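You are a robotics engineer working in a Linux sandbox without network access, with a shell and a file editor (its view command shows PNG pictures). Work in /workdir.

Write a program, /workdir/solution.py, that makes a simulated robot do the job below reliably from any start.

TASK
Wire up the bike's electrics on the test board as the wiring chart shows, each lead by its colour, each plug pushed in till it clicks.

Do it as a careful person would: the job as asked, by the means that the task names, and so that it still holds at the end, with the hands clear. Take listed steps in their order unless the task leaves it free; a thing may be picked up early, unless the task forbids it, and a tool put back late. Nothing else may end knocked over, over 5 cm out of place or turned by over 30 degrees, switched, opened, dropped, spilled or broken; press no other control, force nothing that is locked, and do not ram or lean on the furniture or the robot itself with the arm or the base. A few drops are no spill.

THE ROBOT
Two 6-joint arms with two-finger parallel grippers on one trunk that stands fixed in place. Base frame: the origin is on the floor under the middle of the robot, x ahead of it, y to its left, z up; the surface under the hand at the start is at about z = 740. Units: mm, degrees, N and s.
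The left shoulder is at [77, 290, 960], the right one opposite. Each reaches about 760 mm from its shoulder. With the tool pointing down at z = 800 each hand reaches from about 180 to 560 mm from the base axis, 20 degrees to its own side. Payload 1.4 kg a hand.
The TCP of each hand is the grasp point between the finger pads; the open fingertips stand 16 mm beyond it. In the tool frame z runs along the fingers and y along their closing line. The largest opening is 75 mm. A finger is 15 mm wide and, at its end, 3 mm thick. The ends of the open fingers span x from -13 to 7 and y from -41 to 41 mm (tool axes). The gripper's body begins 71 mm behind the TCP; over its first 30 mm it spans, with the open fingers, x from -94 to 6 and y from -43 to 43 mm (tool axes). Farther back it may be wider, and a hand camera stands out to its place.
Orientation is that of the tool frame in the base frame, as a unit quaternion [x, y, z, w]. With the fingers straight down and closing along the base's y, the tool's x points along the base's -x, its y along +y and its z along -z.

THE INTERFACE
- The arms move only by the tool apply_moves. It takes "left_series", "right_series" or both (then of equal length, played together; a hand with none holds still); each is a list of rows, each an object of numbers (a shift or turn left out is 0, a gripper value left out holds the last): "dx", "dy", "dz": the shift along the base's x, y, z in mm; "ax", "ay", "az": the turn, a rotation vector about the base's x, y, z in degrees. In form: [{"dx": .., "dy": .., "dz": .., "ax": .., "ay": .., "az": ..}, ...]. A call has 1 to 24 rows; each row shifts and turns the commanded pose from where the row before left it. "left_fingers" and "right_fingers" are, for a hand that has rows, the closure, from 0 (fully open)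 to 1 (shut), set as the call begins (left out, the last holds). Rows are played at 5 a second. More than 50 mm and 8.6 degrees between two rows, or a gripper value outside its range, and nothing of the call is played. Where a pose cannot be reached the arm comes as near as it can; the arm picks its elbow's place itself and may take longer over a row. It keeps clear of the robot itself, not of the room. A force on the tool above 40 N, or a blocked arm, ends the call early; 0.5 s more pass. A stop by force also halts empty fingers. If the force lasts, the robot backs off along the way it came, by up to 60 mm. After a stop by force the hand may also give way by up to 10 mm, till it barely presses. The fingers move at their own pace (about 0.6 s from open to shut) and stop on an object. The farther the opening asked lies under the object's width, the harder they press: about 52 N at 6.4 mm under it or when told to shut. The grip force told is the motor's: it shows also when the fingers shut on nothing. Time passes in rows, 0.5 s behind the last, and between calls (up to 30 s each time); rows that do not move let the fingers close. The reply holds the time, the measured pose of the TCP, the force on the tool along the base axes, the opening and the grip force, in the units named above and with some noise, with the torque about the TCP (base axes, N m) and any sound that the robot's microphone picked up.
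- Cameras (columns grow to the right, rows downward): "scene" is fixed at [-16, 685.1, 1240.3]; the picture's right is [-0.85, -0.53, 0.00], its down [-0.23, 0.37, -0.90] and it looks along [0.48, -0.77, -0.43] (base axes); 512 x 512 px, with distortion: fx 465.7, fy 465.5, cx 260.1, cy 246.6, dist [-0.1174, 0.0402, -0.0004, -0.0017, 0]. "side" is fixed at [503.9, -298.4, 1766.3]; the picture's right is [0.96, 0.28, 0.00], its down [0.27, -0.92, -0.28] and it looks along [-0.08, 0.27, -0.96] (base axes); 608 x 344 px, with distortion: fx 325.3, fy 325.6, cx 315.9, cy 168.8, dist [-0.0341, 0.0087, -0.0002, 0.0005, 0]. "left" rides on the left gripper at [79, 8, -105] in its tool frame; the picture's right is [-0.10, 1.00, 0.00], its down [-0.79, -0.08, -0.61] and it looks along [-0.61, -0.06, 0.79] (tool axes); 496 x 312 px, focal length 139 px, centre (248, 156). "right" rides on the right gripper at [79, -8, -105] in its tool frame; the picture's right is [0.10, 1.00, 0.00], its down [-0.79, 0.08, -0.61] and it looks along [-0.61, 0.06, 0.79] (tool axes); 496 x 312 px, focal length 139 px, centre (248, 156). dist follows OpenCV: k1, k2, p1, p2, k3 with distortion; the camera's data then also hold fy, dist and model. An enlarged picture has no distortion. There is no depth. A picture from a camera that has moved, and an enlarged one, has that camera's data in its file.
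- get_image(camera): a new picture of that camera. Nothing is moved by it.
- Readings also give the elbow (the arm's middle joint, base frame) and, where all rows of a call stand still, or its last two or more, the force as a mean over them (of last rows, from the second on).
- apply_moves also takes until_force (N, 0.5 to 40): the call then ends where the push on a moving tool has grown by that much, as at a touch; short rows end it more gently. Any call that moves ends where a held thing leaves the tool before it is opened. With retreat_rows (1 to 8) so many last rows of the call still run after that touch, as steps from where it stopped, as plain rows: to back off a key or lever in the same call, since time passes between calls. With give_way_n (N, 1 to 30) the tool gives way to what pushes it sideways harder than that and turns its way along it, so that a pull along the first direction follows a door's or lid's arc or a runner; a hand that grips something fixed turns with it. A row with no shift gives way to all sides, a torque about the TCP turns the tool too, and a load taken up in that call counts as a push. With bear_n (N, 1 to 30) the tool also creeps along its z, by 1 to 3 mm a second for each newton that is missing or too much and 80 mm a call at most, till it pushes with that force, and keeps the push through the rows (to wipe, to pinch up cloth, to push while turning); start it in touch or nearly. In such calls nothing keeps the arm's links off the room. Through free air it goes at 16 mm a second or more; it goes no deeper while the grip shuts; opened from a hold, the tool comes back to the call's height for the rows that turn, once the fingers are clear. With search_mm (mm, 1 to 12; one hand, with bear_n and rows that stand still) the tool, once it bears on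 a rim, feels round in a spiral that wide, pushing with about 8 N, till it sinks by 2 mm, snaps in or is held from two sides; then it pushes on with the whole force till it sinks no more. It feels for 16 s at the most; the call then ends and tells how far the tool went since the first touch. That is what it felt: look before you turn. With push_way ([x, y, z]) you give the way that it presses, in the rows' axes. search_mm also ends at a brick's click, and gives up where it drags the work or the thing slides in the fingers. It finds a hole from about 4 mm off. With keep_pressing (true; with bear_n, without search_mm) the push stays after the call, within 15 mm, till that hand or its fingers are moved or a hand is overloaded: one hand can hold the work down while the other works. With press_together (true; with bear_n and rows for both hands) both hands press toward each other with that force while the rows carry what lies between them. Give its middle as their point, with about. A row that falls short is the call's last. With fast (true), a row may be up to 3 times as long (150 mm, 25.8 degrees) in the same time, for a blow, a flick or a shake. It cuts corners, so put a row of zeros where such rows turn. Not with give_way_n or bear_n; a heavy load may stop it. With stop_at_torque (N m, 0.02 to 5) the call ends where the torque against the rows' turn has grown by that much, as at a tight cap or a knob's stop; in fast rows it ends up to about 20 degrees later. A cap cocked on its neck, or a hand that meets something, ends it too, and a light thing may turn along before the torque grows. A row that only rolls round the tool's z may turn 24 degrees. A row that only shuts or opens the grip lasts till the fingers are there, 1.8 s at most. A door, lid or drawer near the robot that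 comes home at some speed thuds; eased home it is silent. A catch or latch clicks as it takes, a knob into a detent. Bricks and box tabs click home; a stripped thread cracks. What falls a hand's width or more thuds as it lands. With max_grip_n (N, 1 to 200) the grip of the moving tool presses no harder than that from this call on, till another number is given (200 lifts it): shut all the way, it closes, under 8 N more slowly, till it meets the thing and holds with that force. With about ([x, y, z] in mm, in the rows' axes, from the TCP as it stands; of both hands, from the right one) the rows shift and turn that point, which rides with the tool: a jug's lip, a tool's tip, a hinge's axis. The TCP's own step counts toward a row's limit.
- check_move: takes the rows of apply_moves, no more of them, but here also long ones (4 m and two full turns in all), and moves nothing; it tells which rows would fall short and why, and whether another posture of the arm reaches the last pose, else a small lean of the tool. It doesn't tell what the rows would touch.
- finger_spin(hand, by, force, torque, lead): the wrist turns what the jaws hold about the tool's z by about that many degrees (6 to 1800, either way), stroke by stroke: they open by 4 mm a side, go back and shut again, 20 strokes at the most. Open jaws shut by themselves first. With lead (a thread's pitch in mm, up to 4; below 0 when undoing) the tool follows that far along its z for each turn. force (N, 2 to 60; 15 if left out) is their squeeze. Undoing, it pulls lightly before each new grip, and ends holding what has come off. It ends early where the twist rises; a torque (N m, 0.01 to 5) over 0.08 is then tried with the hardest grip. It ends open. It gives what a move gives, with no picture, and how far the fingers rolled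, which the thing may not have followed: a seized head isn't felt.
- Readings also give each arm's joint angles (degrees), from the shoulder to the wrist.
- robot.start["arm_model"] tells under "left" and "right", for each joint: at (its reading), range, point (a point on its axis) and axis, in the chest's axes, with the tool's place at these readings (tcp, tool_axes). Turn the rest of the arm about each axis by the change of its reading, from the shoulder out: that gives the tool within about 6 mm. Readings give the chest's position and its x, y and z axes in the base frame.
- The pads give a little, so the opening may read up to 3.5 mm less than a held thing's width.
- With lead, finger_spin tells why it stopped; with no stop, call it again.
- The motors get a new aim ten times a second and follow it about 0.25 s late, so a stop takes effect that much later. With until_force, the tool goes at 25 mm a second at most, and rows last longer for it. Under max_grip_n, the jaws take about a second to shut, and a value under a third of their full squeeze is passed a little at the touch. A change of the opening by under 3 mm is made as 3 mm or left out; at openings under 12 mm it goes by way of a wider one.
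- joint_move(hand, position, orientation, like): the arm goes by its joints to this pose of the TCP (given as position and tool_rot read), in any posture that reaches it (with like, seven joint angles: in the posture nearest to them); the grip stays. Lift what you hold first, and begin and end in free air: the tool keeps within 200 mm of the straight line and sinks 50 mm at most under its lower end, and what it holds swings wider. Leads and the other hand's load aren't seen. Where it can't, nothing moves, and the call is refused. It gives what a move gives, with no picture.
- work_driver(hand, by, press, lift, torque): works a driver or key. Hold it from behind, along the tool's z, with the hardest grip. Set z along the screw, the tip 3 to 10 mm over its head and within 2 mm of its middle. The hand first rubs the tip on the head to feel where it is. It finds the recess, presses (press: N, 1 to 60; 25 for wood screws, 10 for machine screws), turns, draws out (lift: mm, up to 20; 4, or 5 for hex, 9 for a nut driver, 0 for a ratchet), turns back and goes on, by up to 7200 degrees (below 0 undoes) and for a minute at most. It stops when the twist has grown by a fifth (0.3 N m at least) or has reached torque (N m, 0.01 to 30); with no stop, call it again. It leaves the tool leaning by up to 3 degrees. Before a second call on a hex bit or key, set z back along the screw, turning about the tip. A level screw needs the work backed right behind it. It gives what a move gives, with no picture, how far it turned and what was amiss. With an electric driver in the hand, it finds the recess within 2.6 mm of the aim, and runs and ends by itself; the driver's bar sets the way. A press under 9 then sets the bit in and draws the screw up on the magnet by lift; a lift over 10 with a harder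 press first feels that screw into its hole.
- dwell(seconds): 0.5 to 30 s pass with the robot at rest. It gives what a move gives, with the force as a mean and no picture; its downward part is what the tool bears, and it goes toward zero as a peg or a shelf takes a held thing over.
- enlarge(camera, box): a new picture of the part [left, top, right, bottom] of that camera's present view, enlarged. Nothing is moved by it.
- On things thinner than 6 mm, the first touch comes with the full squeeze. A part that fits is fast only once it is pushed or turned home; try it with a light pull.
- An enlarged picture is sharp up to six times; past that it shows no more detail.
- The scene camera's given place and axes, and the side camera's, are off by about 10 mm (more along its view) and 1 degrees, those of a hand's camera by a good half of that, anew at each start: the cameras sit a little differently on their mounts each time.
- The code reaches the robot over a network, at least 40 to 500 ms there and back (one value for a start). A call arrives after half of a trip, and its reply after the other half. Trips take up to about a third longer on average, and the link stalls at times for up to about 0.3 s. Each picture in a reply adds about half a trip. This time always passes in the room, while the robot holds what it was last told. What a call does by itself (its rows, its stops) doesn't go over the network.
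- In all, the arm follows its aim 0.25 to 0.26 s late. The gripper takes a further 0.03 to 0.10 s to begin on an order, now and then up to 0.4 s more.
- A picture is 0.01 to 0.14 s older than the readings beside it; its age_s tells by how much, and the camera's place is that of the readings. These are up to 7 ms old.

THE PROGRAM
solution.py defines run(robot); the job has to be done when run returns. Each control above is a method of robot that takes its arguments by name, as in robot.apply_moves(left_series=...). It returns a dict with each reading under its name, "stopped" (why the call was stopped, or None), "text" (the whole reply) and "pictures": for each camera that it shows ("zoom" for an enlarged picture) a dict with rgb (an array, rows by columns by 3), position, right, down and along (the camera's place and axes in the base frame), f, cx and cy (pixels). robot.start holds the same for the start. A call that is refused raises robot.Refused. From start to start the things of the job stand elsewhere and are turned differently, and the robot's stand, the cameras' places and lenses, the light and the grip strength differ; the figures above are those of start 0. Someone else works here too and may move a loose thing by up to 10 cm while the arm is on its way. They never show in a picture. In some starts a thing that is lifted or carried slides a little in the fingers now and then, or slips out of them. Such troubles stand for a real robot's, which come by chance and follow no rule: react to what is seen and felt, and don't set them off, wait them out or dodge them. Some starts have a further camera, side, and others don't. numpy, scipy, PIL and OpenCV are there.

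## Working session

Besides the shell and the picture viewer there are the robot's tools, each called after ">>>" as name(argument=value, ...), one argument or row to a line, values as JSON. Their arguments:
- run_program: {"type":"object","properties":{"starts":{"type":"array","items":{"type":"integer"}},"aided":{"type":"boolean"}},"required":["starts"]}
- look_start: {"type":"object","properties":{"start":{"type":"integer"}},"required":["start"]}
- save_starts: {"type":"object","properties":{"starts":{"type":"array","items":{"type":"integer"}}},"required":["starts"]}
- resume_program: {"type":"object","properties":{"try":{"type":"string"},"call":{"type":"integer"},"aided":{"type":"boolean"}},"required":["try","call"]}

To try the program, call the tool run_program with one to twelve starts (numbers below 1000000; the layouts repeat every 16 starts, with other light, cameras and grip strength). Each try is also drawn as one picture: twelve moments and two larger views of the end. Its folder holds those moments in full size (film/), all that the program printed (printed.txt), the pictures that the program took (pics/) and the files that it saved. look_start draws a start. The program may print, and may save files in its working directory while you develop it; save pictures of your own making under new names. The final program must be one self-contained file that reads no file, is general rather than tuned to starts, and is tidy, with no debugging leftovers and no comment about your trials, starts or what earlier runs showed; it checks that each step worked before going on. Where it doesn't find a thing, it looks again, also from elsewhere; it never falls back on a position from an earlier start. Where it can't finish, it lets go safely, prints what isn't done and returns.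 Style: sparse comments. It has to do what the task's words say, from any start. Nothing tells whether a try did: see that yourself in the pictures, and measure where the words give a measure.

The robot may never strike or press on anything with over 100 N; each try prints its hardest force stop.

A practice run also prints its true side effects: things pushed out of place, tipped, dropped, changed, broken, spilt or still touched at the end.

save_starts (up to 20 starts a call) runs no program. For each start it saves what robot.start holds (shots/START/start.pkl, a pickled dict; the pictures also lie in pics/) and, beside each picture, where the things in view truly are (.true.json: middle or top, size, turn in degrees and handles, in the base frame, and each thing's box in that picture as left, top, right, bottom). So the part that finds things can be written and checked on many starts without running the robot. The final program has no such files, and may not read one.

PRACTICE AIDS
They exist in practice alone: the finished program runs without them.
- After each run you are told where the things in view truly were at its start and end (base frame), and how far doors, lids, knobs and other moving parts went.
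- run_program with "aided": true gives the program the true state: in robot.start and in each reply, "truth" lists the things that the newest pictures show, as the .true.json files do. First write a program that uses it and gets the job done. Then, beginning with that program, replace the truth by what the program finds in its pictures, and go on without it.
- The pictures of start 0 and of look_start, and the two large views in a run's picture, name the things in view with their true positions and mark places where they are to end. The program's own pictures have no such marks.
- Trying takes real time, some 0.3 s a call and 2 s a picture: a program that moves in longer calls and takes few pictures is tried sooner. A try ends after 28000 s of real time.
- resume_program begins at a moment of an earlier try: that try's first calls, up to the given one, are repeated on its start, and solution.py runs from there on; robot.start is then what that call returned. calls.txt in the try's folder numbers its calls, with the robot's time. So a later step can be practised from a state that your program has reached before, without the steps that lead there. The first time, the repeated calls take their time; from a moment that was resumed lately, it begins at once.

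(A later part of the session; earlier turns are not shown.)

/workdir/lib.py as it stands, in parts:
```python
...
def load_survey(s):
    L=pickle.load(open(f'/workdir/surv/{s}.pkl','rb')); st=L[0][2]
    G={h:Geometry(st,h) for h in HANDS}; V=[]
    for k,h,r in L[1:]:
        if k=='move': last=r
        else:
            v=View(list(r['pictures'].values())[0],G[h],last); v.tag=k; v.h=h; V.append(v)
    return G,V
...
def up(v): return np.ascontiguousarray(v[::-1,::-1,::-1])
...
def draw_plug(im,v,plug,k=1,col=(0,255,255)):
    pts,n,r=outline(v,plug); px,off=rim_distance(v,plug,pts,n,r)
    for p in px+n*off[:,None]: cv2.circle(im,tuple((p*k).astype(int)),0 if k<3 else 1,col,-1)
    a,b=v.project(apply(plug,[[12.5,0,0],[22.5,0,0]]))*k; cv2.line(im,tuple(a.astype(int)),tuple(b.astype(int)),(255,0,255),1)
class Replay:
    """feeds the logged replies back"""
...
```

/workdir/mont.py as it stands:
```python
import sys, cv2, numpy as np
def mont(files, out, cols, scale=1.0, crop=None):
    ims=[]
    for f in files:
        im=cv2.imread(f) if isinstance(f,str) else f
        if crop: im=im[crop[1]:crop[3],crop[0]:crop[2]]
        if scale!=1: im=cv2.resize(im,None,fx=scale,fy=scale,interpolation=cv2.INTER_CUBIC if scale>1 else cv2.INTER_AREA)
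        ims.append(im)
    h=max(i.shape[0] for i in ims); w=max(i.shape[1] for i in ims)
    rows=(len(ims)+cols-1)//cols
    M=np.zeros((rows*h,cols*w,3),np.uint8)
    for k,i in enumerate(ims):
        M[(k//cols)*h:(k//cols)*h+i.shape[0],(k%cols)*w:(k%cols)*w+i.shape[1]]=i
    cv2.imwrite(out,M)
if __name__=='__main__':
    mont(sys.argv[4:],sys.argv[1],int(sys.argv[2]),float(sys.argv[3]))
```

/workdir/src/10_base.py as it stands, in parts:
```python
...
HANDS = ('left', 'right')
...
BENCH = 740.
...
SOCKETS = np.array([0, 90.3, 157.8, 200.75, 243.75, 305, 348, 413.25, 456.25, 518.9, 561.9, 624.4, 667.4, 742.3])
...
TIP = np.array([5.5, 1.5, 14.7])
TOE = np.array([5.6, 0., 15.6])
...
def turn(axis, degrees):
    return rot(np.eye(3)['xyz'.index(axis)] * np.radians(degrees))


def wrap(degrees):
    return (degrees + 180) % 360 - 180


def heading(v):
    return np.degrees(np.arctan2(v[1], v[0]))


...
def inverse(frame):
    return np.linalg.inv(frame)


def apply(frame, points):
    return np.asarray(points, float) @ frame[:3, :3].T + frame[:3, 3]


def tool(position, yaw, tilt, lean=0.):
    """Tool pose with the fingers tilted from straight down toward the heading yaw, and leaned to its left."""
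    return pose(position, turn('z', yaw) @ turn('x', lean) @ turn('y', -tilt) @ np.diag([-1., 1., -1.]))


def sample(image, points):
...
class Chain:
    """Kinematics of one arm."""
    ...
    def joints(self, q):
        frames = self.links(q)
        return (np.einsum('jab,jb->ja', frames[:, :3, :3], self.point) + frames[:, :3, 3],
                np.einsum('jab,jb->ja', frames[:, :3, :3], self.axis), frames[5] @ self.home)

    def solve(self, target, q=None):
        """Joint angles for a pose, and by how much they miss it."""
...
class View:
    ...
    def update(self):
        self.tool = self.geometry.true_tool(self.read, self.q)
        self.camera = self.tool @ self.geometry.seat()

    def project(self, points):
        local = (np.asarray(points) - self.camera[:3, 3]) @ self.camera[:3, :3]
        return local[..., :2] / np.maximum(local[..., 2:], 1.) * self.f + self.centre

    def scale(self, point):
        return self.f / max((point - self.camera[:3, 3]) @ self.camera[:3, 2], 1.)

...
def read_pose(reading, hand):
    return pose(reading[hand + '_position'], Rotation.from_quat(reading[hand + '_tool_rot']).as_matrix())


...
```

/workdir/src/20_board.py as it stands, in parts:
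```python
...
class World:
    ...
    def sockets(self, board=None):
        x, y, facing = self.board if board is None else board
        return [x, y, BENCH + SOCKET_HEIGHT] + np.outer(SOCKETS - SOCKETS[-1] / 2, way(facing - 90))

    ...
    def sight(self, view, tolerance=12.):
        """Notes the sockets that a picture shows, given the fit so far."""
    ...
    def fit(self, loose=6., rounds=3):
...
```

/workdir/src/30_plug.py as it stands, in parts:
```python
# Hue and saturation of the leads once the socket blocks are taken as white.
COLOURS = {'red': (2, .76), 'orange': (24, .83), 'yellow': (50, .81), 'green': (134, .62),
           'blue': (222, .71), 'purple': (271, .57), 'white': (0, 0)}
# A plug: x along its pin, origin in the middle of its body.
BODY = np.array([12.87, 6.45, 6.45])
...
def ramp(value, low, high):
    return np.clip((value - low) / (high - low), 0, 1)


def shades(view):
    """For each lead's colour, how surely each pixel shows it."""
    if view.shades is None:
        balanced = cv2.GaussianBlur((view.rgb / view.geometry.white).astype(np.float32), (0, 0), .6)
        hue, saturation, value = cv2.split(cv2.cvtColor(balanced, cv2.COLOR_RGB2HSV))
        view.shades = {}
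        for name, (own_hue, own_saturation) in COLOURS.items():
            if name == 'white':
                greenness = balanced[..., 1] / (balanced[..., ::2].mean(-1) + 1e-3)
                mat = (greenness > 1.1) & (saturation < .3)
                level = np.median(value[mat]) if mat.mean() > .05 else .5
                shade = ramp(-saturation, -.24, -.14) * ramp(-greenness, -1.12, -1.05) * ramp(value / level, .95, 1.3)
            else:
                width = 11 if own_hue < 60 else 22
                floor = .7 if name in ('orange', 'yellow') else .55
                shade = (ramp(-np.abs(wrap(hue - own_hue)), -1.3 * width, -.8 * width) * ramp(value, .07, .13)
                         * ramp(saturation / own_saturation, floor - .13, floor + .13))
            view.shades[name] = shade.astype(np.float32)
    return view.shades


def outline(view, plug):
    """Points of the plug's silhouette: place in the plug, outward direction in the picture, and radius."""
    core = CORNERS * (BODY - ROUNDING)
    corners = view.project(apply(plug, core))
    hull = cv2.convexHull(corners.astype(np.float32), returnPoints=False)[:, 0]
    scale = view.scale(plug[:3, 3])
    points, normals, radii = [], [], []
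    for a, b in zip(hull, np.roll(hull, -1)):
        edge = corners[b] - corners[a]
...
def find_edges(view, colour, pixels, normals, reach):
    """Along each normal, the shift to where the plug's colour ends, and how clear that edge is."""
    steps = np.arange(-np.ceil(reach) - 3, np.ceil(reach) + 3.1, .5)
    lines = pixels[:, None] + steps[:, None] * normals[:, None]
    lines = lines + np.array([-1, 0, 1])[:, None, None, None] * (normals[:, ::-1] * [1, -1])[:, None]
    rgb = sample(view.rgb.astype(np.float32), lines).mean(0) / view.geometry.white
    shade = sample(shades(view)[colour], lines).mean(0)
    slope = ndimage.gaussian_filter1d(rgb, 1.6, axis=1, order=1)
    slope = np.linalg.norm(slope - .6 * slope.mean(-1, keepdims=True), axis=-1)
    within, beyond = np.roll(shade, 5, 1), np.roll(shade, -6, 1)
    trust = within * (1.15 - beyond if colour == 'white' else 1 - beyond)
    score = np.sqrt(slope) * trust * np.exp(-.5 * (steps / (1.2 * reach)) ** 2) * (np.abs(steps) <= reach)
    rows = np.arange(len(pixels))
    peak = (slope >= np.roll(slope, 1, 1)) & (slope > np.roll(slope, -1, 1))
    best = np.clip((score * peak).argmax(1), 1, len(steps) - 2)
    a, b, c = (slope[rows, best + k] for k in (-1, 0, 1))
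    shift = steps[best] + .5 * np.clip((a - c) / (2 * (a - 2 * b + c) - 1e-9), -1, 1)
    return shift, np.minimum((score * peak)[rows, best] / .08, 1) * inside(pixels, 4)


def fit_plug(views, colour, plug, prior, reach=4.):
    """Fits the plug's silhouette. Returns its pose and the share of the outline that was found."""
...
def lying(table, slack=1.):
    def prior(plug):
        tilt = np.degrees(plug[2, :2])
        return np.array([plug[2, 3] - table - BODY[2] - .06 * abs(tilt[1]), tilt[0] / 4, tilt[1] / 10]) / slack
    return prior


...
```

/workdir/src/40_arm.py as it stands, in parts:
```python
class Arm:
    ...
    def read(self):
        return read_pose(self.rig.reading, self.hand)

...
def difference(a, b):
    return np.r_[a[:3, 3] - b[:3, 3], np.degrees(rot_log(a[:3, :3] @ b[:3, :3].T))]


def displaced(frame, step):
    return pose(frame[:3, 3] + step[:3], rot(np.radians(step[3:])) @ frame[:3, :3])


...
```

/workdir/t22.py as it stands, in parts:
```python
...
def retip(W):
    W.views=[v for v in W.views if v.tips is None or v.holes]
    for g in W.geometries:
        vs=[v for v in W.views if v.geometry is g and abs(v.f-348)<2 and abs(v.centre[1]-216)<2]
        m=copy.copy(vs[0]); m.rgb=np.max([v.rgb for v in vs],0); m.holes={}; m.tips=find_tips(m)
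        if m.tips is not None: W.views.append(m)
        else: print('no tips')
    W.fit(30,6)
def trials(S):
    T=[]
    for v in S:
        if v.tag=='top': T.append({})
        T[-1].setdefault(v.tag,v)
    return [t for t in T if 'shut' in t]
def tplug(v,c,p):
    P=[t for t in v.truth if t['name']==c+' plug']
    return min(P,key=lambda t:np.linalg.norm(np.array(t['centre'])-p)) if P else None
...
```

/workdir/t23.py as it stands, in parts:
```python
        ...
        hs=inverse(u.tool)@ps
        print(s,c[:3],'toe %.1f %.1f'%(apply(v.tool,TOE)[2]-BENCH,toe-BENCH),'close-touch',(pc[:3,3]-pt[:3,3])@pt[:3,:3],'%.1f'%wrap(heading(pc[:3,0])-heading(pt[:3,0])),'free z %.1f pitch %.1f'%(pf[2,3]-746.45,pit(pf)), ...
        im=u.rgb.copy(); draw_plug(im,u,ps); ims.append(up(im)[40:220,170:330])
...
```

View /workdir/v/a.png

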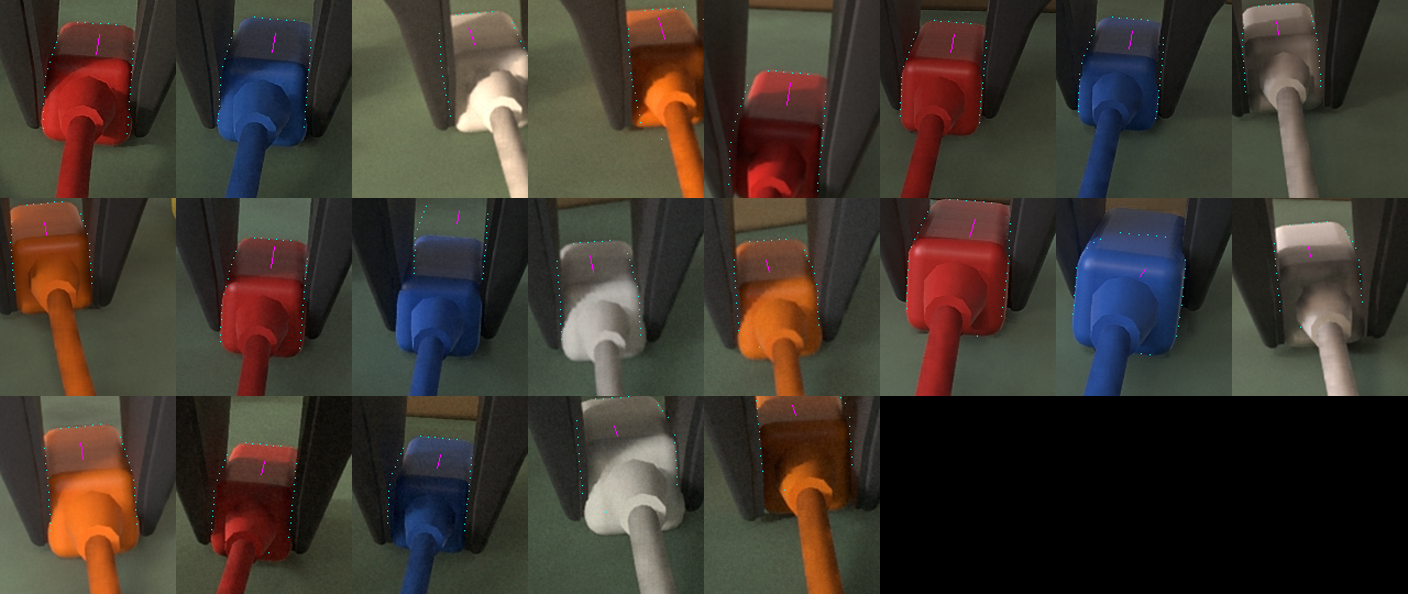

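```bash
cd /workdir && cat > t24.py <<'EOF'
from t22 import *
TIP[:]=[6.5,3.2,14.7]
A=[]
def locate(view,world,index):
    ids=list(view.holes); S=world.sockets()
    w=np.array([1/(.3+abs(SOCKETS[i]-SOCKETS[index])/100) for i in ids])[:,None]/view.scale(S[index])
    f=lambda d: np.r_[((view.project(S[ids]+d)-np.array([view.holes[i] for i in ids]))*w).ravel(),d/[1.,1,1]]
    return S[index]+least_squares(f,np.zeros(3)).x
for s in (1,3,4,5,6,8):
    W,S=pickle.load(open(f'surv/shots{s}.pkl','rb'))
    retip(W)
    face=541.5 if W.board[0]>515 else 491.5
    for t in trials(S):
        for v in S: v.update()
        c=t['top'].colour; v=t['touch']; k=v.socket
        if abs(apply(v.tool,TOE)[2]-BENCH)>20: continue
        W.touches.append((v.geometry,v.read,v.q)); W.fit()
        for u in S: u.update()
        toe=apply(v.tool,TOE)[2]
        p0=v.plug.copy(); p0[2,3]=BENCH+BODY[2]; p0[:3,:3]=turn('z',heading(p0[:3,0]))
        pc,sh0=fit_plug([t['close']],c,p0,lying(BENCH,.3),6)
        pt,sh1=fit_plug([v],c,pc,lying(toe,.15))
        u=t['shut']; h=inverse(u.tool)@pt; h[1,3]=0
        h[:3,:3]=inverse(u.tool)[:3,:3]@turn('z',heading(u.tool[:3,1])-90)
        pw=t['prewide']; W.sight(pw,8); before=W.sockets()[k].copy(); W.fit()
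        for u in S: u.update()
        hole=locate(pw,W,k)
        out=''
        for tag in('pre','near'):
            n=t[tag]; p=n.tool@h; tp=tplug(n,c,p[:3,3])
            if tp is None or sh1<.3: continue
            d=(p[:3,3]-hole)@turn('z',W.facing); e=d[[0,2]]-(np.array(tp['centre'])[[0,2]]-[face,778])
            pit=np.degrees(np.arcsin(p[2,0]))
            out+=f' | {tag} err x,z {e} pitch {pit:.1f} {tp["tilt"]} yaw {heading(p[:3,0])-W.facing:.1f} {tp["yaw"]+90}'
            if tag=='near': A.append(e)
        print(s,c[:3],len(pw.holes),hole-W.sockets()[k],out)
print(np.mean(A,0),np.std(A,0))
EOF
python3 t24.py
```

```text
1 red 3 [-0.04 -0.03 -0.25]  | pre err x,z [-0.9   0.75] pitch -2.8 86 yaw -0.1 0.0 | near err x,z [-0.71  0.94] pitch -2.7 86 yaw 0.3 0.0
1 blu 3 [-0.07 -0.12 -0.37] 
1 whi 4 [ 0.04  0.13 -0.08]  | pre err x,z [-1.77  0.58] pitch 2.6 93 yaw -0.8 -1.0 | near err x,z [-1.96 -0.27] pitch 2.9 93 yaw 0.1 0.0
1 ora 2 [-0.33 -1.77 -0.38]  | pre err x,z [-0.6  -0.35] pitch 1.6 91 yaw -0.2 -1.0 | near err x,z [-0.57 -0.13] pitch 2.0 91 yaw 0.2 0.0
3 red 2 [ 0.01 -0.17 -0.01]  | pre err x,z [-0.56 -0.42] pitch 24.1 114 yaw 0.4 0.0 | near err x,z [-0.35 -0.55] pitch 23.9 113 yaw 0.6 0.0
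4 red 4 [-0.01  0.1   0.03]  | pre err x,z [0.18 0.15] pitch -1.0 89 yaw -0.2 0.0 | near err x,z [-0.61 -0.41] pitch -0.9 89 yaw -0.1 0.0
4 blu 4 [-0.09 -0.04 -0.18] 
4 whi 5 [ 0.12  0.6  -0.02]  | pre err x,z [-0.45  0.22] pitch 1.7 91 yaw 0.4 0.0 | near err x,z [-1.47  0.17] pitch 1.7 91 yaw 0.1 0.0
4 ora 2 [-0.2  -0.83 -0.18]  | pre err x,z [-1.84 -0.15] pitch 20.4 110 yaw -0.1 1.0 | near err x,z [-1.2  -1.14] pitch 21.1 111 yaw 0.3 1.0
5 red 3 [ 0.02 -0.2  -0.18]  | pre err x,z [-0.88 -0.19] pitch 18.8 108 yaw 1.1 1.0 | near err x,z [-0.66 -0.6 ] pitch 19.1 109 yaw 1.2 1.0
5 blu 3 [-0.02  0.09 -0.27] 
5 whi 5 [-0.06 -0.44 -0.02]  | pre err x,z [-3.76  1.3 ] pitch -11.3 80 yaw -0.2 -1.0 | near err x,z [-3.73  0.84] pitch -10.9 80 yaw 0.5 0.0
5 ora 4 [-0.06 -0.34  0.02]  | pre err x,z [-0.94  0.47] pitch -10.3 80 yaw 0.4 0.0 | near err x,z [-0.83  0.12] pitch -10.0 80 yaw 0.6 0.0
6 red 3 [-0.11  0.53 -0.04]  | pre err x,z [-1.01  1.13] pitch -8.8 82 yaw -0.7 -1.0 | near err x,z [-0.3   0.72] pitch -9.0 81 yaw -0.5 0.0
6 blu 3 [ 0.02 -0.28  0.05] 
6 whi 5 [ 0.05  0.33 -0.13]  | pre err x,z [-1.17  1.1 ] pitch -2.8 87 yaw 0.3 1.0 | near err x,z [-1.31  0.76] pitch -2.2 88 yaw -0.0 1.0
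6 ora 4 [-0.25 -1.31 -0.08]  | pre err x,z [-0.42  0.51] pitch -13.9 77 yaw -0.2 -1.0 | near err x,z [0.3  0.66] pitch -13.8 77 yaw 0.1 -1.0
8 red 3 [ 0.07 -0.27 -0.35]  | pre err x,z [-1.04  0.04] pitch 28.3 118 yaw 3.3 1.0 | near err x,z [-0.79  0.66] pitch 26.7 117 yaw 6.6 4.0
8 blu 2 [-0.06  0.46 -0.24] 
8 whi 2 [0.07 0.09 0.05]  | pre err x,z [-3.41  1.44] pitch -14.7 76 yaw -0.4 0.0 | near err x,z [-3.64  2.41] pitch -15.0 75 yaw -0.1 0.0
8 ora 4 [-0.18 -1.39  0.01]  | pre err x,z [-1.52  0.53] pitch -5.7 86 yaw 0.1 -1.0 | near err x,z [-1.18 -0.12] pitch -5.9 86 yaw 0.5 -1.0
[-1.19  0.25] [1.07 0.81]
```

```bash
cd /workdir && sed -i 's/^TIP = .*/TIP = np.array([6.5, 3.2, 14.7])/' src/10_base.py && cat > t25.py <<'EOF'
from t22 import *
ims=[]
D=[]
for s in (1,3,4,5,6,8):
    W,S=pickle.load(open(f'surv/shots{s}.pkl','rb'))
    retip(W)
    for t in trials(S):
        v=t['touch']; v.update()
        if abs(apply(v.tool,TOE)[2]-BENCH)<20: W.touches.append((v.geometry,v.read,v.q)); W.sight(t['prewide'],8)
    W.fit()
    for v in S: v.update()
    D.append((s,W,[t for t in trials(S) if abs(apply(t['touch'].tool,TOE)[2]-BENCH)<20]))
pickle.dump(D,open('surv/trials.pkl','wb'))
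for s,W,T in D:
    for t in T:
        c=t['top'].colour; v=t['touch']
        if c!='white': continue
        toe=apply(v.tool,TOE)[2]
        p0=v.plug.copy(); p0[2,3]=BENCH+BODY[2]; p0[:3,:3]=turn('z',heading(p0[:3,0]))
        pc,sh0=fit_plug([t['close']],c,p0,lying(BENCH,.3),6)
        pt,sh1=fit_plug([v],c,pc,lying(toe,.15))
        for u,p in((t['close'],pc),(v,pt)):
            im=u.rgb.copy(); draw_plug(im,u,p); x,y=u.project(p[:3,3]).astype(int); sl=np.s_[max(y-80,0):y+80,max(x-75,0):x+75]
            ims+=[up(im[sl]),up(np.repeat((shades(u)[c]*255).astype(np.uint8)[...,None],3,2)[sl])]
mont(ims,'v/a.png',8,1.2)
EOF
python3 t25.py
```

```text
(no output)
```

View /workdir/v/a.png

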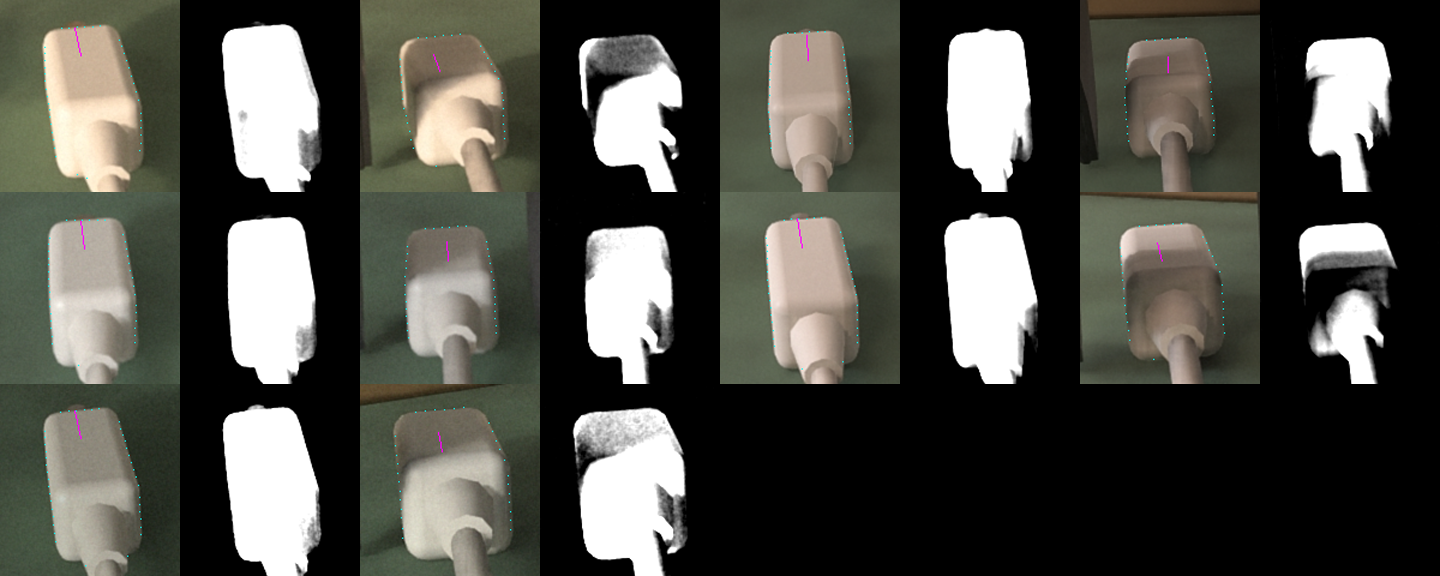

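```bash
cd /workdir && python3 - <<'EOF'
import re
s=open('src/30_plug.py').read()
old=s[s.index("def shades(view):"):s.index("def outline(")]
new='''def shades(view):
    """For each lead's colour and for the bench mat, how surely each pixel shows it."""
    if view.shades is None:
        balanced = cv2.GaussianBlur((view.rgb / view.geometry.white).astype(np.float32), (0, 0), .6) + np.float32(.004)
        hue, saturation, value = cv2.split(cv2.cvtColor(balanced, cv2.COLOR_RGB2HSV))
        greenness = balanced[..., 1] / balanced[..., ::2].mean(-1)
        mat = (greenness > 1.1) & (saturation < .35)
        tint = cv2.GaussianBlur(np.log(balanced[..., ::2] / balanced[..., 1:2]), (0, 0), .6)
        level, mat_tint = (np.median(value[mat]), np.median(tint[mat], 0)) if mat.mean() > .05 else (.5, np.full(2, -.2))
        view.shades = {
            'mat': ramp(-np.linalg.norm(tint - mat_tint, axis=-1) / np.linalg.norm(mat_tint), -.65, -.35),
            'white': ramp(-saturation, -.24, -.14) * ramp(-greenness, -1.12, -1.05) * ramp(value / level, .95, 1.3)}
        for name, (own_hue, own_saturation) in HUES.items():
            width = 11 if own_hue < 60 else 22
            floor = .7 if name in ('orange', 'yellow') else .55
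            view.shades[name] = (ramp(-np.abs(wrap(hue - own_hue)), -1.3 * width, -.8 * width) * ramp(value, .07, .13)
                                 * ramp(saturation / own_saturation, floor - .13, floor + .13))
    return view.shades


'''
s=s.replace(old,new)
s=s.replace("""COLOURS = {'red': (2, .76), 'orange': (24, .83), 'yellow': (50, .81), 'green': (134, .62),
           'blue': (222, .71), 'purple': (271, .57), 'white': (0, 0)}""","""HUES = {'red': (2, .76), 'orange': (24, .83), 'yellow': (50, .81), 'green': (134, .62), 'blue': (222, .71), 'purple': (271, .57)}
COLOURS = [*HUES, 'white']""")
s=s.replace("return np.clip((value - low) / (high - low), 0, 1)","return np.clip((value - low) / (high - low), 0, 1).astype(np.float32)")
s=s.replace("""    shade = sample(shades(view)[colour], lines).mean(0)
""","""    shade, mat = (sample(shades(view)[name], lines).mean(0) for name in (colour, 'mat'))
""")
s=s.replace("""    trust = within * (1.15 - beyond if colour == 'white' else 1 - beyond)
""","""    trust = within * (1.15 - beyond if colour == 'white' else 1 - beyond)
    trust = np.maximum(trust * (.6 + .4 * np.roll(mat, -6, 1)), (1 - np.roll(mat, 5, 1)) * np.roll(mat, -6, 1))
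""")
open('src/30_plug.py','w').write(s)
EOF
cat > t26.py <<'EOF'
from t22 import *
D=pickle.load(open('surv/trials.pkl','rb'))
A=[];ims=[]
for s,W,T in D:
    face=541.5 if W.board[0]>515 else 491.5
    for t in T:
        for u in t.values(): u.shades=None
        c=t['top'].colour; v=t['touch']; k=v.socket
        toe=apply(v.tool,TOE)[2]
        p0=v.plug.copy(); p0[2,3]=BENCH+BODY[2]; p0[:3,:3]=turn('z',heading(p0[:3,0]))
        pc,sh0=fit_plug([t['close']],c,p0,lying(toe,.15),6)
        p1,sh1=fit_plug([v],c,pc,lying(toe,.15))
        p2,sh2=fit_plug([v,t['close']],c,pc,lying(toe,.15))
        p3,sh3=fit_plug([v],c,p1,lying(toe,5))
        u=t['shut']; row=[]
        n=t['pre']; tp=tplug(n,c,(n.tool@inverse(u.tool)@p1)[:3,3])
        for pt in(pc,p1,p2):
            h=inverse(u.tool)@pt; h[1,3]=0; e=[]
            for n in(t['pre'],t['near']):
                p=n.tool@h; tp=tplug(n,c,p[:3,3])
                if tp is None: continue
                d=(p[:3,3]-W.sockets()[k])@turn('z',W.facing); e.append(d[[0,2]]-(np.array(tp['centre'])[[0,2]]-[face,778]))
            if e: row+=list(np.mean(e,0))
        print(s,c[:3],np.array(row),np.array([sh0,sh1,sh2,sh3]),'free z %.1f pitch %.1f'%(p3[2,3]-toe-6.45,np.degrees(p3[2,0])))
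        if row: A.append(row)
        if c=='white' or s==1:
            x,y=v.project(p1[:3,3]).astype(int); sl=np.s_[max(y-80,0):y+80,max(x-75,0):x+75]
            ims.append(up(np.repeat((shades(v)['mat']*255).astype(np.uint8)[...,None],3,2)[sl]))
print(np.mean(A,0),np.std(A,0)); mont(ims,'v/a.png',8,1)
EOF
python3 t26.py
```

```text
1 red [-0.1   0.76 -0.71  0.74 -0.16  0.72] [1. 1. 1. 1.] free z 0.4 pitch -1.8
1 blu [] [1.   1.   0.72 1.  ] free z 0.1 pitch 1.1
1 whi [-1.21  0.38 -1.62  0.27 -1.26  0.31] [0.95 0.94 0.95 0.97] free z 0.6 pitch -1.4
1 ora [ 0.17 -0.45 -0.8  -0.6   0.32 -0.6 ] [0.97 0.94 0.87 0.9 ] free z 0.4 pitch -1.2
3 red [-0.71 -0.37 -0.46 -0.47 -0.06 -0.44] [0.93 0.97 0.55 0.94] free z 0.8 pitch -1.2
4 red [ 0.54  0.    0.16 -0.04  0.45 -0.05] [0.97 0.97 0.96 0.97] free z 0.4 pitch -0.4
4 blu [] [0.97 0.94 0.61 0.97] free z 0.7 pitch -0.6
4 whi [ 0.13  0.44 -0.66  0.36  0.31  0.33] [1.   0.9  0.48 0.89] free z 0.4 pitch -1.7
4 ora [-0.08  0.05 -2.06 -0.85  0.41 -0.03] [0.95 0.97 0.55 0.97] free z 0.5 pitch -1.3
5 red [ 0.01 -0.04 -0.53 -0.37  0.16 -0.15] [0.97 0.69 0.86 0.78] free z 0.5 pitch -1.0
5 blu [] [0.79 1.   0.39 1.  ] free z 1.0 pitch 0.4
5 whi [-2.84  1.03 -4.38  1.34 -3.06  1.  ] [0.79 0.94 0.69 0.97] free z 0.7 pitch 1.5
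5 ora [-0.05  0.19 -0.97  0.34 -0.01  0.08] [0.97 1.   0.73 1.  ] free z 0.6 pitch -0.5
6 red [-1.02  1.07 -1.11  1.01 -0.97  1.01] [1.   1.   0.68 1.  ] free z 0.2 pitch -0.8
6 blu [] [1.   0.84 0.61 0.9 ] free z 1.0 pitch -2.0
6 whi [-0.01  0.79 -0.39  0.71  0.25  0.64] [0.92 0.97 0.96 0.97] free z 0.9 pitch -0.5
6 ora [ 0.95  0.32 -0.4   0.58  0.89  0.25] [0.95 1.   0.9  1.  ] free z 0.5 pitch -0.1
8 red [-0.84  0.16 -0.82  0.2  -0.59  0.22] [1.   0.91 0.89 0.91] free z -0.0 pitch -0.4
8 blu [] [1.   1.   0.6  0.97] free z 0.2 pitch -0.6
8 whi [-2.02  1.74 -3.13  1.95 -1.78  1.44] [0.97 0.9  0.91 0.9 ] free z 0.5 pitch -1.6
8 ora [-0.22  0.35 -1.51  0.24  0.04  0.11] [0.9  1.   0.69 1.  ] free z 0.1 pitch -0.8
[-0.46  0.4  -1.21  0.34 -0.32  0.3 ] [0.93 0.55 1.12 0.71 0.98 0.53]
```

View /workdir/v/a.png

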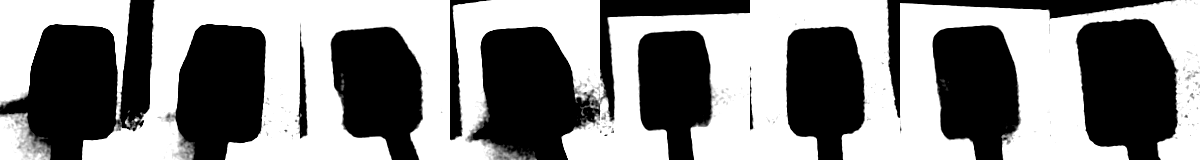

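```bash
cd /workdir && cat > t27.py <<'EOF'
from lib import *
for s in (1,3,4,5,6,8):
    R=Replay(f'runs/015_start{s}'); aim={h:read_pose(R.start,h) for h in HANDS}; C={h:Chain(R.start,h) for h in HANDS}
    D={h:[] for h in HANDS}
    for n,(nm,kw,r) in enumerate(R.calls):
        if nm!='apply_moves': continue
        for h in HANDS:
            for row in kw.get(h+'_series',[]): aim[h]=displaced(aim[h],np.array([row[k] for k in('dx','dy','dz','ax','ay','az')]))
            if h+'_series' not in kw: continue
            if r.get('stopped'):
                aim[h]=read_pose(r,h); print('   ',s,h,n,r['stopped'],r[h+'_force']); continue
            q=np.radians(r[h+'_joint angles'])[Chain.JOINTS]; pts,ax,now=C[h].joints(q); rd=read_pose(r,h)
            J=np.r_[np.cross(ax,now[:3,3]-pts).T/1000,ax.T]
            d=difference(aim[h],rd); dq=np.linalg.solve(J,np.r_[d[:3]/1000,np.radians(d[3:])])
            tau=-J.T@np.r_[r.get(h+'_mean force',r[h+'_force']),r[h+'_wrist_torque']]
            if np.linalg.norm(d[:3])<40: D[h].append((dq,tau))
    for h in HANDS:
        dq,tau=np.array(D[h]).transpose(1,0,2)
        k=[np.polyfit(dq[:,j],tau[:,j],1) for j in range(6)]
        print(s,h,len(dq),np.array(k)[:,0].round(1),np.array(k)[:,1],np.std(tau-dq*np.array(k)[:,0],0),np.std(tau,0))
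EOF
python3 t27.py
```

```text
1 left 51 [42.1 27.8 48.5  2.3  7.7  4.5] [ 0.01  0.17 -0.19 -0.12 -0.02  0.01] [0.27 0.65 0.66 0.49 0.12 0.06] [0.36 0.7  0.83 0.5  0.14 0.06]
1 right 91 [19.2 24.2 73.9 14.3  2.5  0.7] [-0.03 -0.1   0.37 -0.12  0.   -0.  ] [0.22 0.5  0.77 0.55 0.1  0.05] [0.24 0.54 0.96 0.59 0.1  0.05]
3 left 8 [ 36.  -34.1  70.2 -29.9   6.2   3.7] [-0.01  0.05 -0.38 -0.28  0.01  0.  ] [0.16 0.36 0.48 0.35 0.11 0.09] [0.21 0.41 0.73 0.4  0.12 0.1 ]
3 right 49 [70.2 63.1 72.9  6.1 12.9  4.7] [ 0.   -0.05 -0.57 -0.05 -0.05  0.01] [0.22 0.52 0.59 0.37 0.12 0.05] [0.42 0.74 1.   0.4  0.14 0.06]
4 left 72 [60.7 50.  44.9  3.5  9.5  2. ] [ 0.07 -0.01 -0.08 -0.11  0.04  0.01] [0.29 0.49 0.61 0.38 0.15 0.06] [0.43 0.68 0.69 0.39 0.18 0.06]
4 right 70 [25.4 10.6 68.2 -0.2  7.7  1. ] [-0.03 -0.08  0.09 -0.2   0.01 -0.01] [0.23 0.51 0.75 0.52 0.1  0.06] [0.26 0.52 0.91 0.52 0.11 0.06]
5 left 89 [13.7 26.2 72.9  7.4  3.3  3.3] [-0.06 -0.11  0.11 -0.15  0.02  0.  ] [0.26 0.64 0.86 0.65 0.1  0.05] [0.27 0.67 1.03 0.66 0.1  0.05]
5 right 88 [52.  41.8 78.9  8.7 11.1  6.7] [-0.03 -0.07 -0.15 -0.08 -0.   -0.  ] [0.28 0.55 0.58 0.42 0.15 0.05] [0.5  0.69 0.95 0.47 0.18 0.06]
    6 right 121 stopped in row 10 (right hand): the force on the tool passed its limit at 40 N (the readings are from after the stop); the commanded pose is now the measured one [0.2, -0.8, 0.5]
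    6 right 132 stopped in row 9 (right hand): the force on the tool passed its limit at 40 N (the readings are from after the stop); the commanded pose is now the measured one [-3.6, -0.5, 0.1]
    6 right 145 stopped in row 8 (right hand): the force on the tool passed its limit at 40 N (the readings are from after the stop); the commanded pose is now the measured one [-0.8, -0.4, 0.9]
6 left 91 [62.9 18.6 80.8  7.1  8.5  1.8] [-0.04 -0.23 -0.16 -0.19 -0.03  0.02] [0.27 0.55 0.72 0.59 0.11 0.06] [0.39 0.58 0.94 0.61 0.14 0.06]
6 right 91 [43.4 11.3 45.3  2.4  2.7  4. ] [ 0.   -0.12 -0.06 -0.27 -0.02  0.01] [0.26 0.59 0.97 0.7  0.11 0.04] [0.31 0.59 1.05 0.71 0.11 0.04]
    8 right 49 stopped in row 2 (right hand): the force on the tool passed its limit at 48 N (the readings are from after the stop); the commanded pose is now the measured one [-0.8, 0.4, 1.6]
    8 right 51 stopped in row 2 (right hand): the force on the tool passed its limit at 47 N (the readings are from after the stop); the commanded pose is now the measured one [-0.9, 0.1, 2.4]
    8 right 54 stopped in row 2 (right hand): the force on the tool passed its limit at 55 N (the readings are from after the stop); the commanded pose is now the measured one [1.5, 1.8, 2.6]
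    8 right 58 stopped in row 9 (right hand): the force on the tool passed its limit at 40 N (the readings are from after the stop); the commanded pose is now the measured one [-1.1, 2.3, 0.0]
    8 right 63 stopped in row 2 (right hand): the force on the tool passed its limit at 40 N (the readings are from after the stop); the commanded pose is now the measured one [0.8, -1.0, 2.4]
    8 right 67 stopped in row 2 (right hand): the force on the tool passed its limit at 42 N (the readings are from after the stop); the commanded pose is now the measured one [-1.9, -0.5, 1.9]
    8 right 74 stopped in row 2 (right hand): the force on the tool passed its limit at 41 N (the readings are from after the stop); the commanded pose is now the measured one [0.7, -0.3, 1.9]
    8 right 78 stopped in row 2 (right hand): the force on the tool passed its limit at 49 N (the readings are from after the stop); the commanded pose is now the measured one [0.3, 0.4, 1.2]
    8 right 83 stopped in row 10 (right hand): the force on the tool passed its limit at 40 N (the readings are from after the stop); the commanded pose is now the measured one [-1.3, 2.1, -0.2]
8 left 85 [24.2 20.  61.6 -0.8 -1.7  5.5] [ 0.07 -0.09 -0.12 -0.26  0.02  0.01] [0.24 0.57 0.81 0.56 0.11 0.05] [0.25 0.6  0.94 0.56 0.11 0.06]
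8 right 63 [49.8 82.  52.4  9.   6.1 10.6] [-0.31 -0.2  -0.44 -0.19  0.12  0.08] [0.35 0.63 0.72 0.39 0.17 0.08] [0.62 2.05 0.95 0.49 0.19 0.31]
```

```bash
cd /workdir && python3 - <<'EOF'
from lib import *
ims=[]
for s in (0,3,5,9):
    G,V=load_survey(s)
    if s==0: print([(v.tag,v.h,round(v.f),v.centre.round(),v.read[:3,3].round()) for v in V])
    ims+=[up(v.rgb) for v in V if v.tag=='chart']
mont(ims,'v/a.png',4 if len(ims)>8 else 2,1 if len(ims)<=8 else .8)
EOF
```

```text
[('chartfull', 'left', 139, array([248., 156.]), array([ 372.,  170., 1000.])), ('chart', 'left', 278, array([296., 272.]), array([ 372.,  170., 1000.])), ('chartfull', 'right', 139, array([248., 156.]), array([ 371., -170.,  999.])), ('chart', 'right', 278, array([200., 272.]), array([ 371., -170.,  999.])), ('board', 'left', 348, array([571., 316.]), array([380., 171., 941.])), ('board', 'left', 348, array([248., 316.]), array([380., 171., 941.])), ('board', 'left', 348, array([-75., 316.]), array([380., 171., 941.])), ('board', 'right', 348, array([571., 316.]), array([ 379., -170.,  941.])), ('board', 'right', 348, array([248., 316.]), array([ 379., -170.,  941.])), ('board', 'right', 348, array([-75., 316.]), array([ 379., -170.,  941.])), ('tips', 'left', 492, array([248., 213.]), array([330., 201., 901.])), ('tips', 'right', 492, array([248., 213.]), array([ 330., -200.,  900.])), ('top', 'left', 233, array([248., 261.]), array([399., 201., 948.])), ('top', 'right', 233, array([248., 261.]), array([ 400., -200.,  951.])), ('cal', 'left', 348, array([248., 216.]), array([372., 299., 829.])), ('cal', 'left', 348, array([248., 216.]), array([369., 151., 816.])), ('cal', 'left', 348, array([248., 216.]), array([381., -21., 832.])), ('cal', 'left', 348, array([248., 216.]), array([351.,  61.,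 897.])), ('cal', 'right', 348, array([248., 216.]), array([ 373., -302.,  833.])), ('cal', 'right', 348, array([248., 216.]), array([ 371., -151.,  815.])), ('cal', 'right', 348, array([248., 216.]), array([380.,  20., 832.])), ('cal', 'right', 348, array([248., 216.]), array([349., -60., 897.]))]
```

View /workdir/v/a.png

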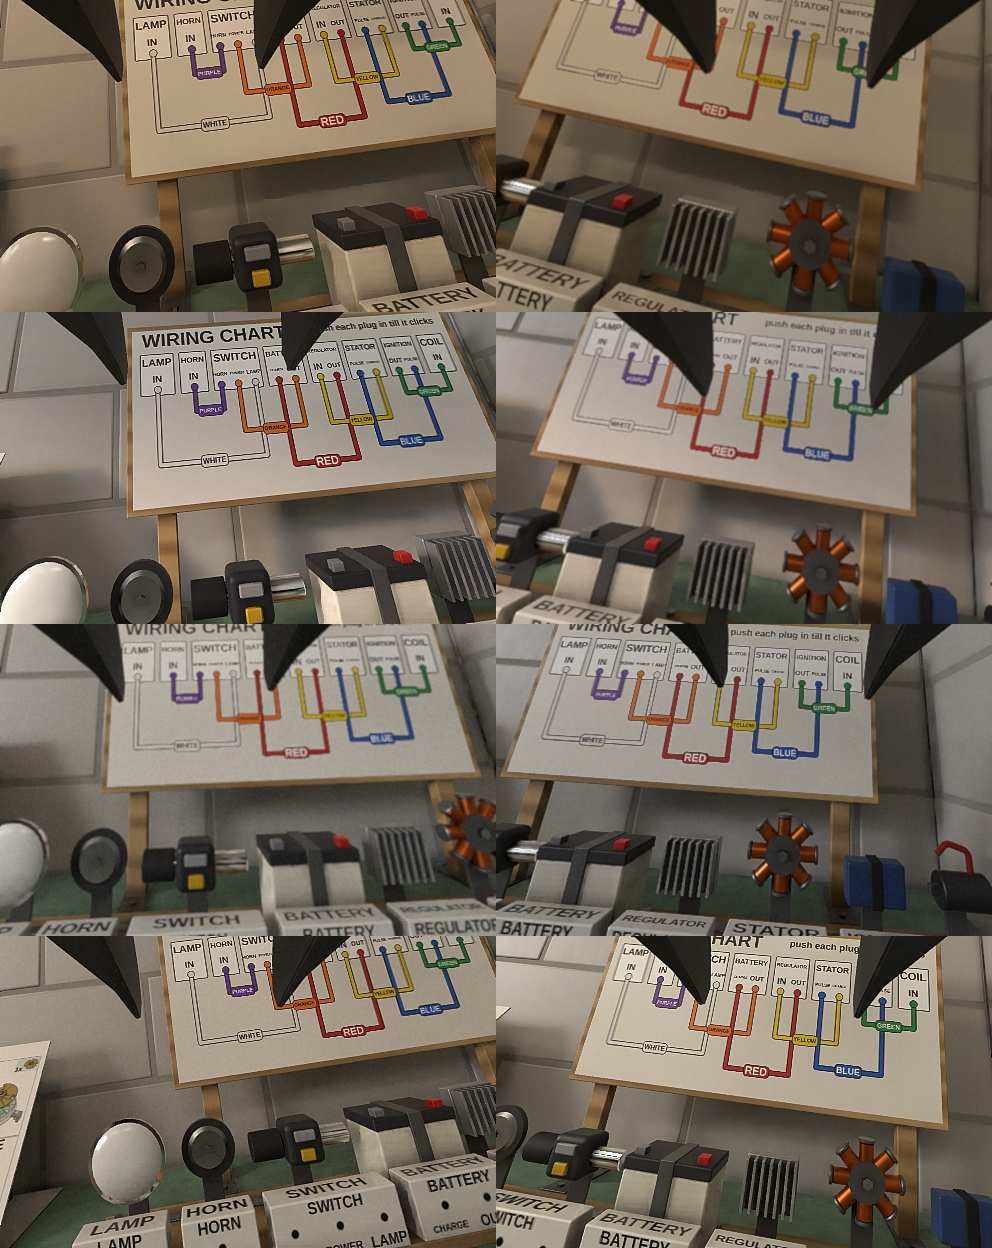

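```bash
cd /workdir && cat > t28.py <<'EOF'
from t22 import *
D=pickle.load(open('surv/trials.pkl','rb'))
R={i:[] for i in range(14)};ims=[]
for s,W,T in D:
    S=W.sockets()
    for v in W.views:
        if len(v.holes)<3: continue
        ids=list(v.holes); sc=np.array([v.scale(S[i]) for i in ids])
        e=(np.array([v.holes[i] for i in ids])-v.project(S[ids]))/sc[:,None]; e-=np.median(e,0)
        for i,x in zip(ids,e): R[i].append([*x,getattr(v,'socket',-1)==i])
    for t in T:
        v=t['prewide']
        if v.colour=='orange':
            im=v.rgb.copy()
            for i,p in v.holes.items(): cv2.circle(im,tuple(p.astype(int)),1,(255,255,0),-1)
            for p in v.project(S): cv2.circle(im,tuple(p.astype(int)),1,(255,0,255),-1)
            ims.append(up(im))
for i in R:
    r=np.array(R[i]); print(i,len(r),np.median(r[r[:,2]==0],0)[:2],r[r[:,2]==0].std(0)[:2],r[r[:,2]==1][:,:2].ravel())
mont(ims,'v/a.png',3,.9)
EOF
python3 t28.py
```

```text
0 17 [0.15 0.02] [0.13 0.15] []
1 34 [-0.    0.01] [0.1 0.1] []
2 45 [0. 0.] [0.08 0.1 ] [ 0.15 -0.02  0.05  0.04  0.14  0.01]
3 46 [-0.06  0.  ] [0.08 0.04] []
4 52 [-0.1  -0.04] [0.09 0.06] [ 0.    0.31  0.   -0.04  0.   -0.05]
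5 58 [0.03 0.  ] [0.1  0.04] []
6 52 [-0.02  0.01] [0.13 0.03] []
7 47 [0.1 0. ] [0.12 0.03] []
8 38 [ 0.03 -0.  ] [0.14 0.06] [-0.04  0.   -0.03 -0.01]
9 40 [ 0.02 -0.  ] [0.11 0.08] []
10 33 [0.   0.01] [0.12 0.08] []
11 31 [-0.11  0.  ] [0.13 0.09] []
12 24 [-0.23  0.  ] [0.14 0.1 ] [-0.25  0.   -0.36 -0.04 -0.38  0.  ]
13 22 [0.15 0.  ] [0.19 0.11] []
```

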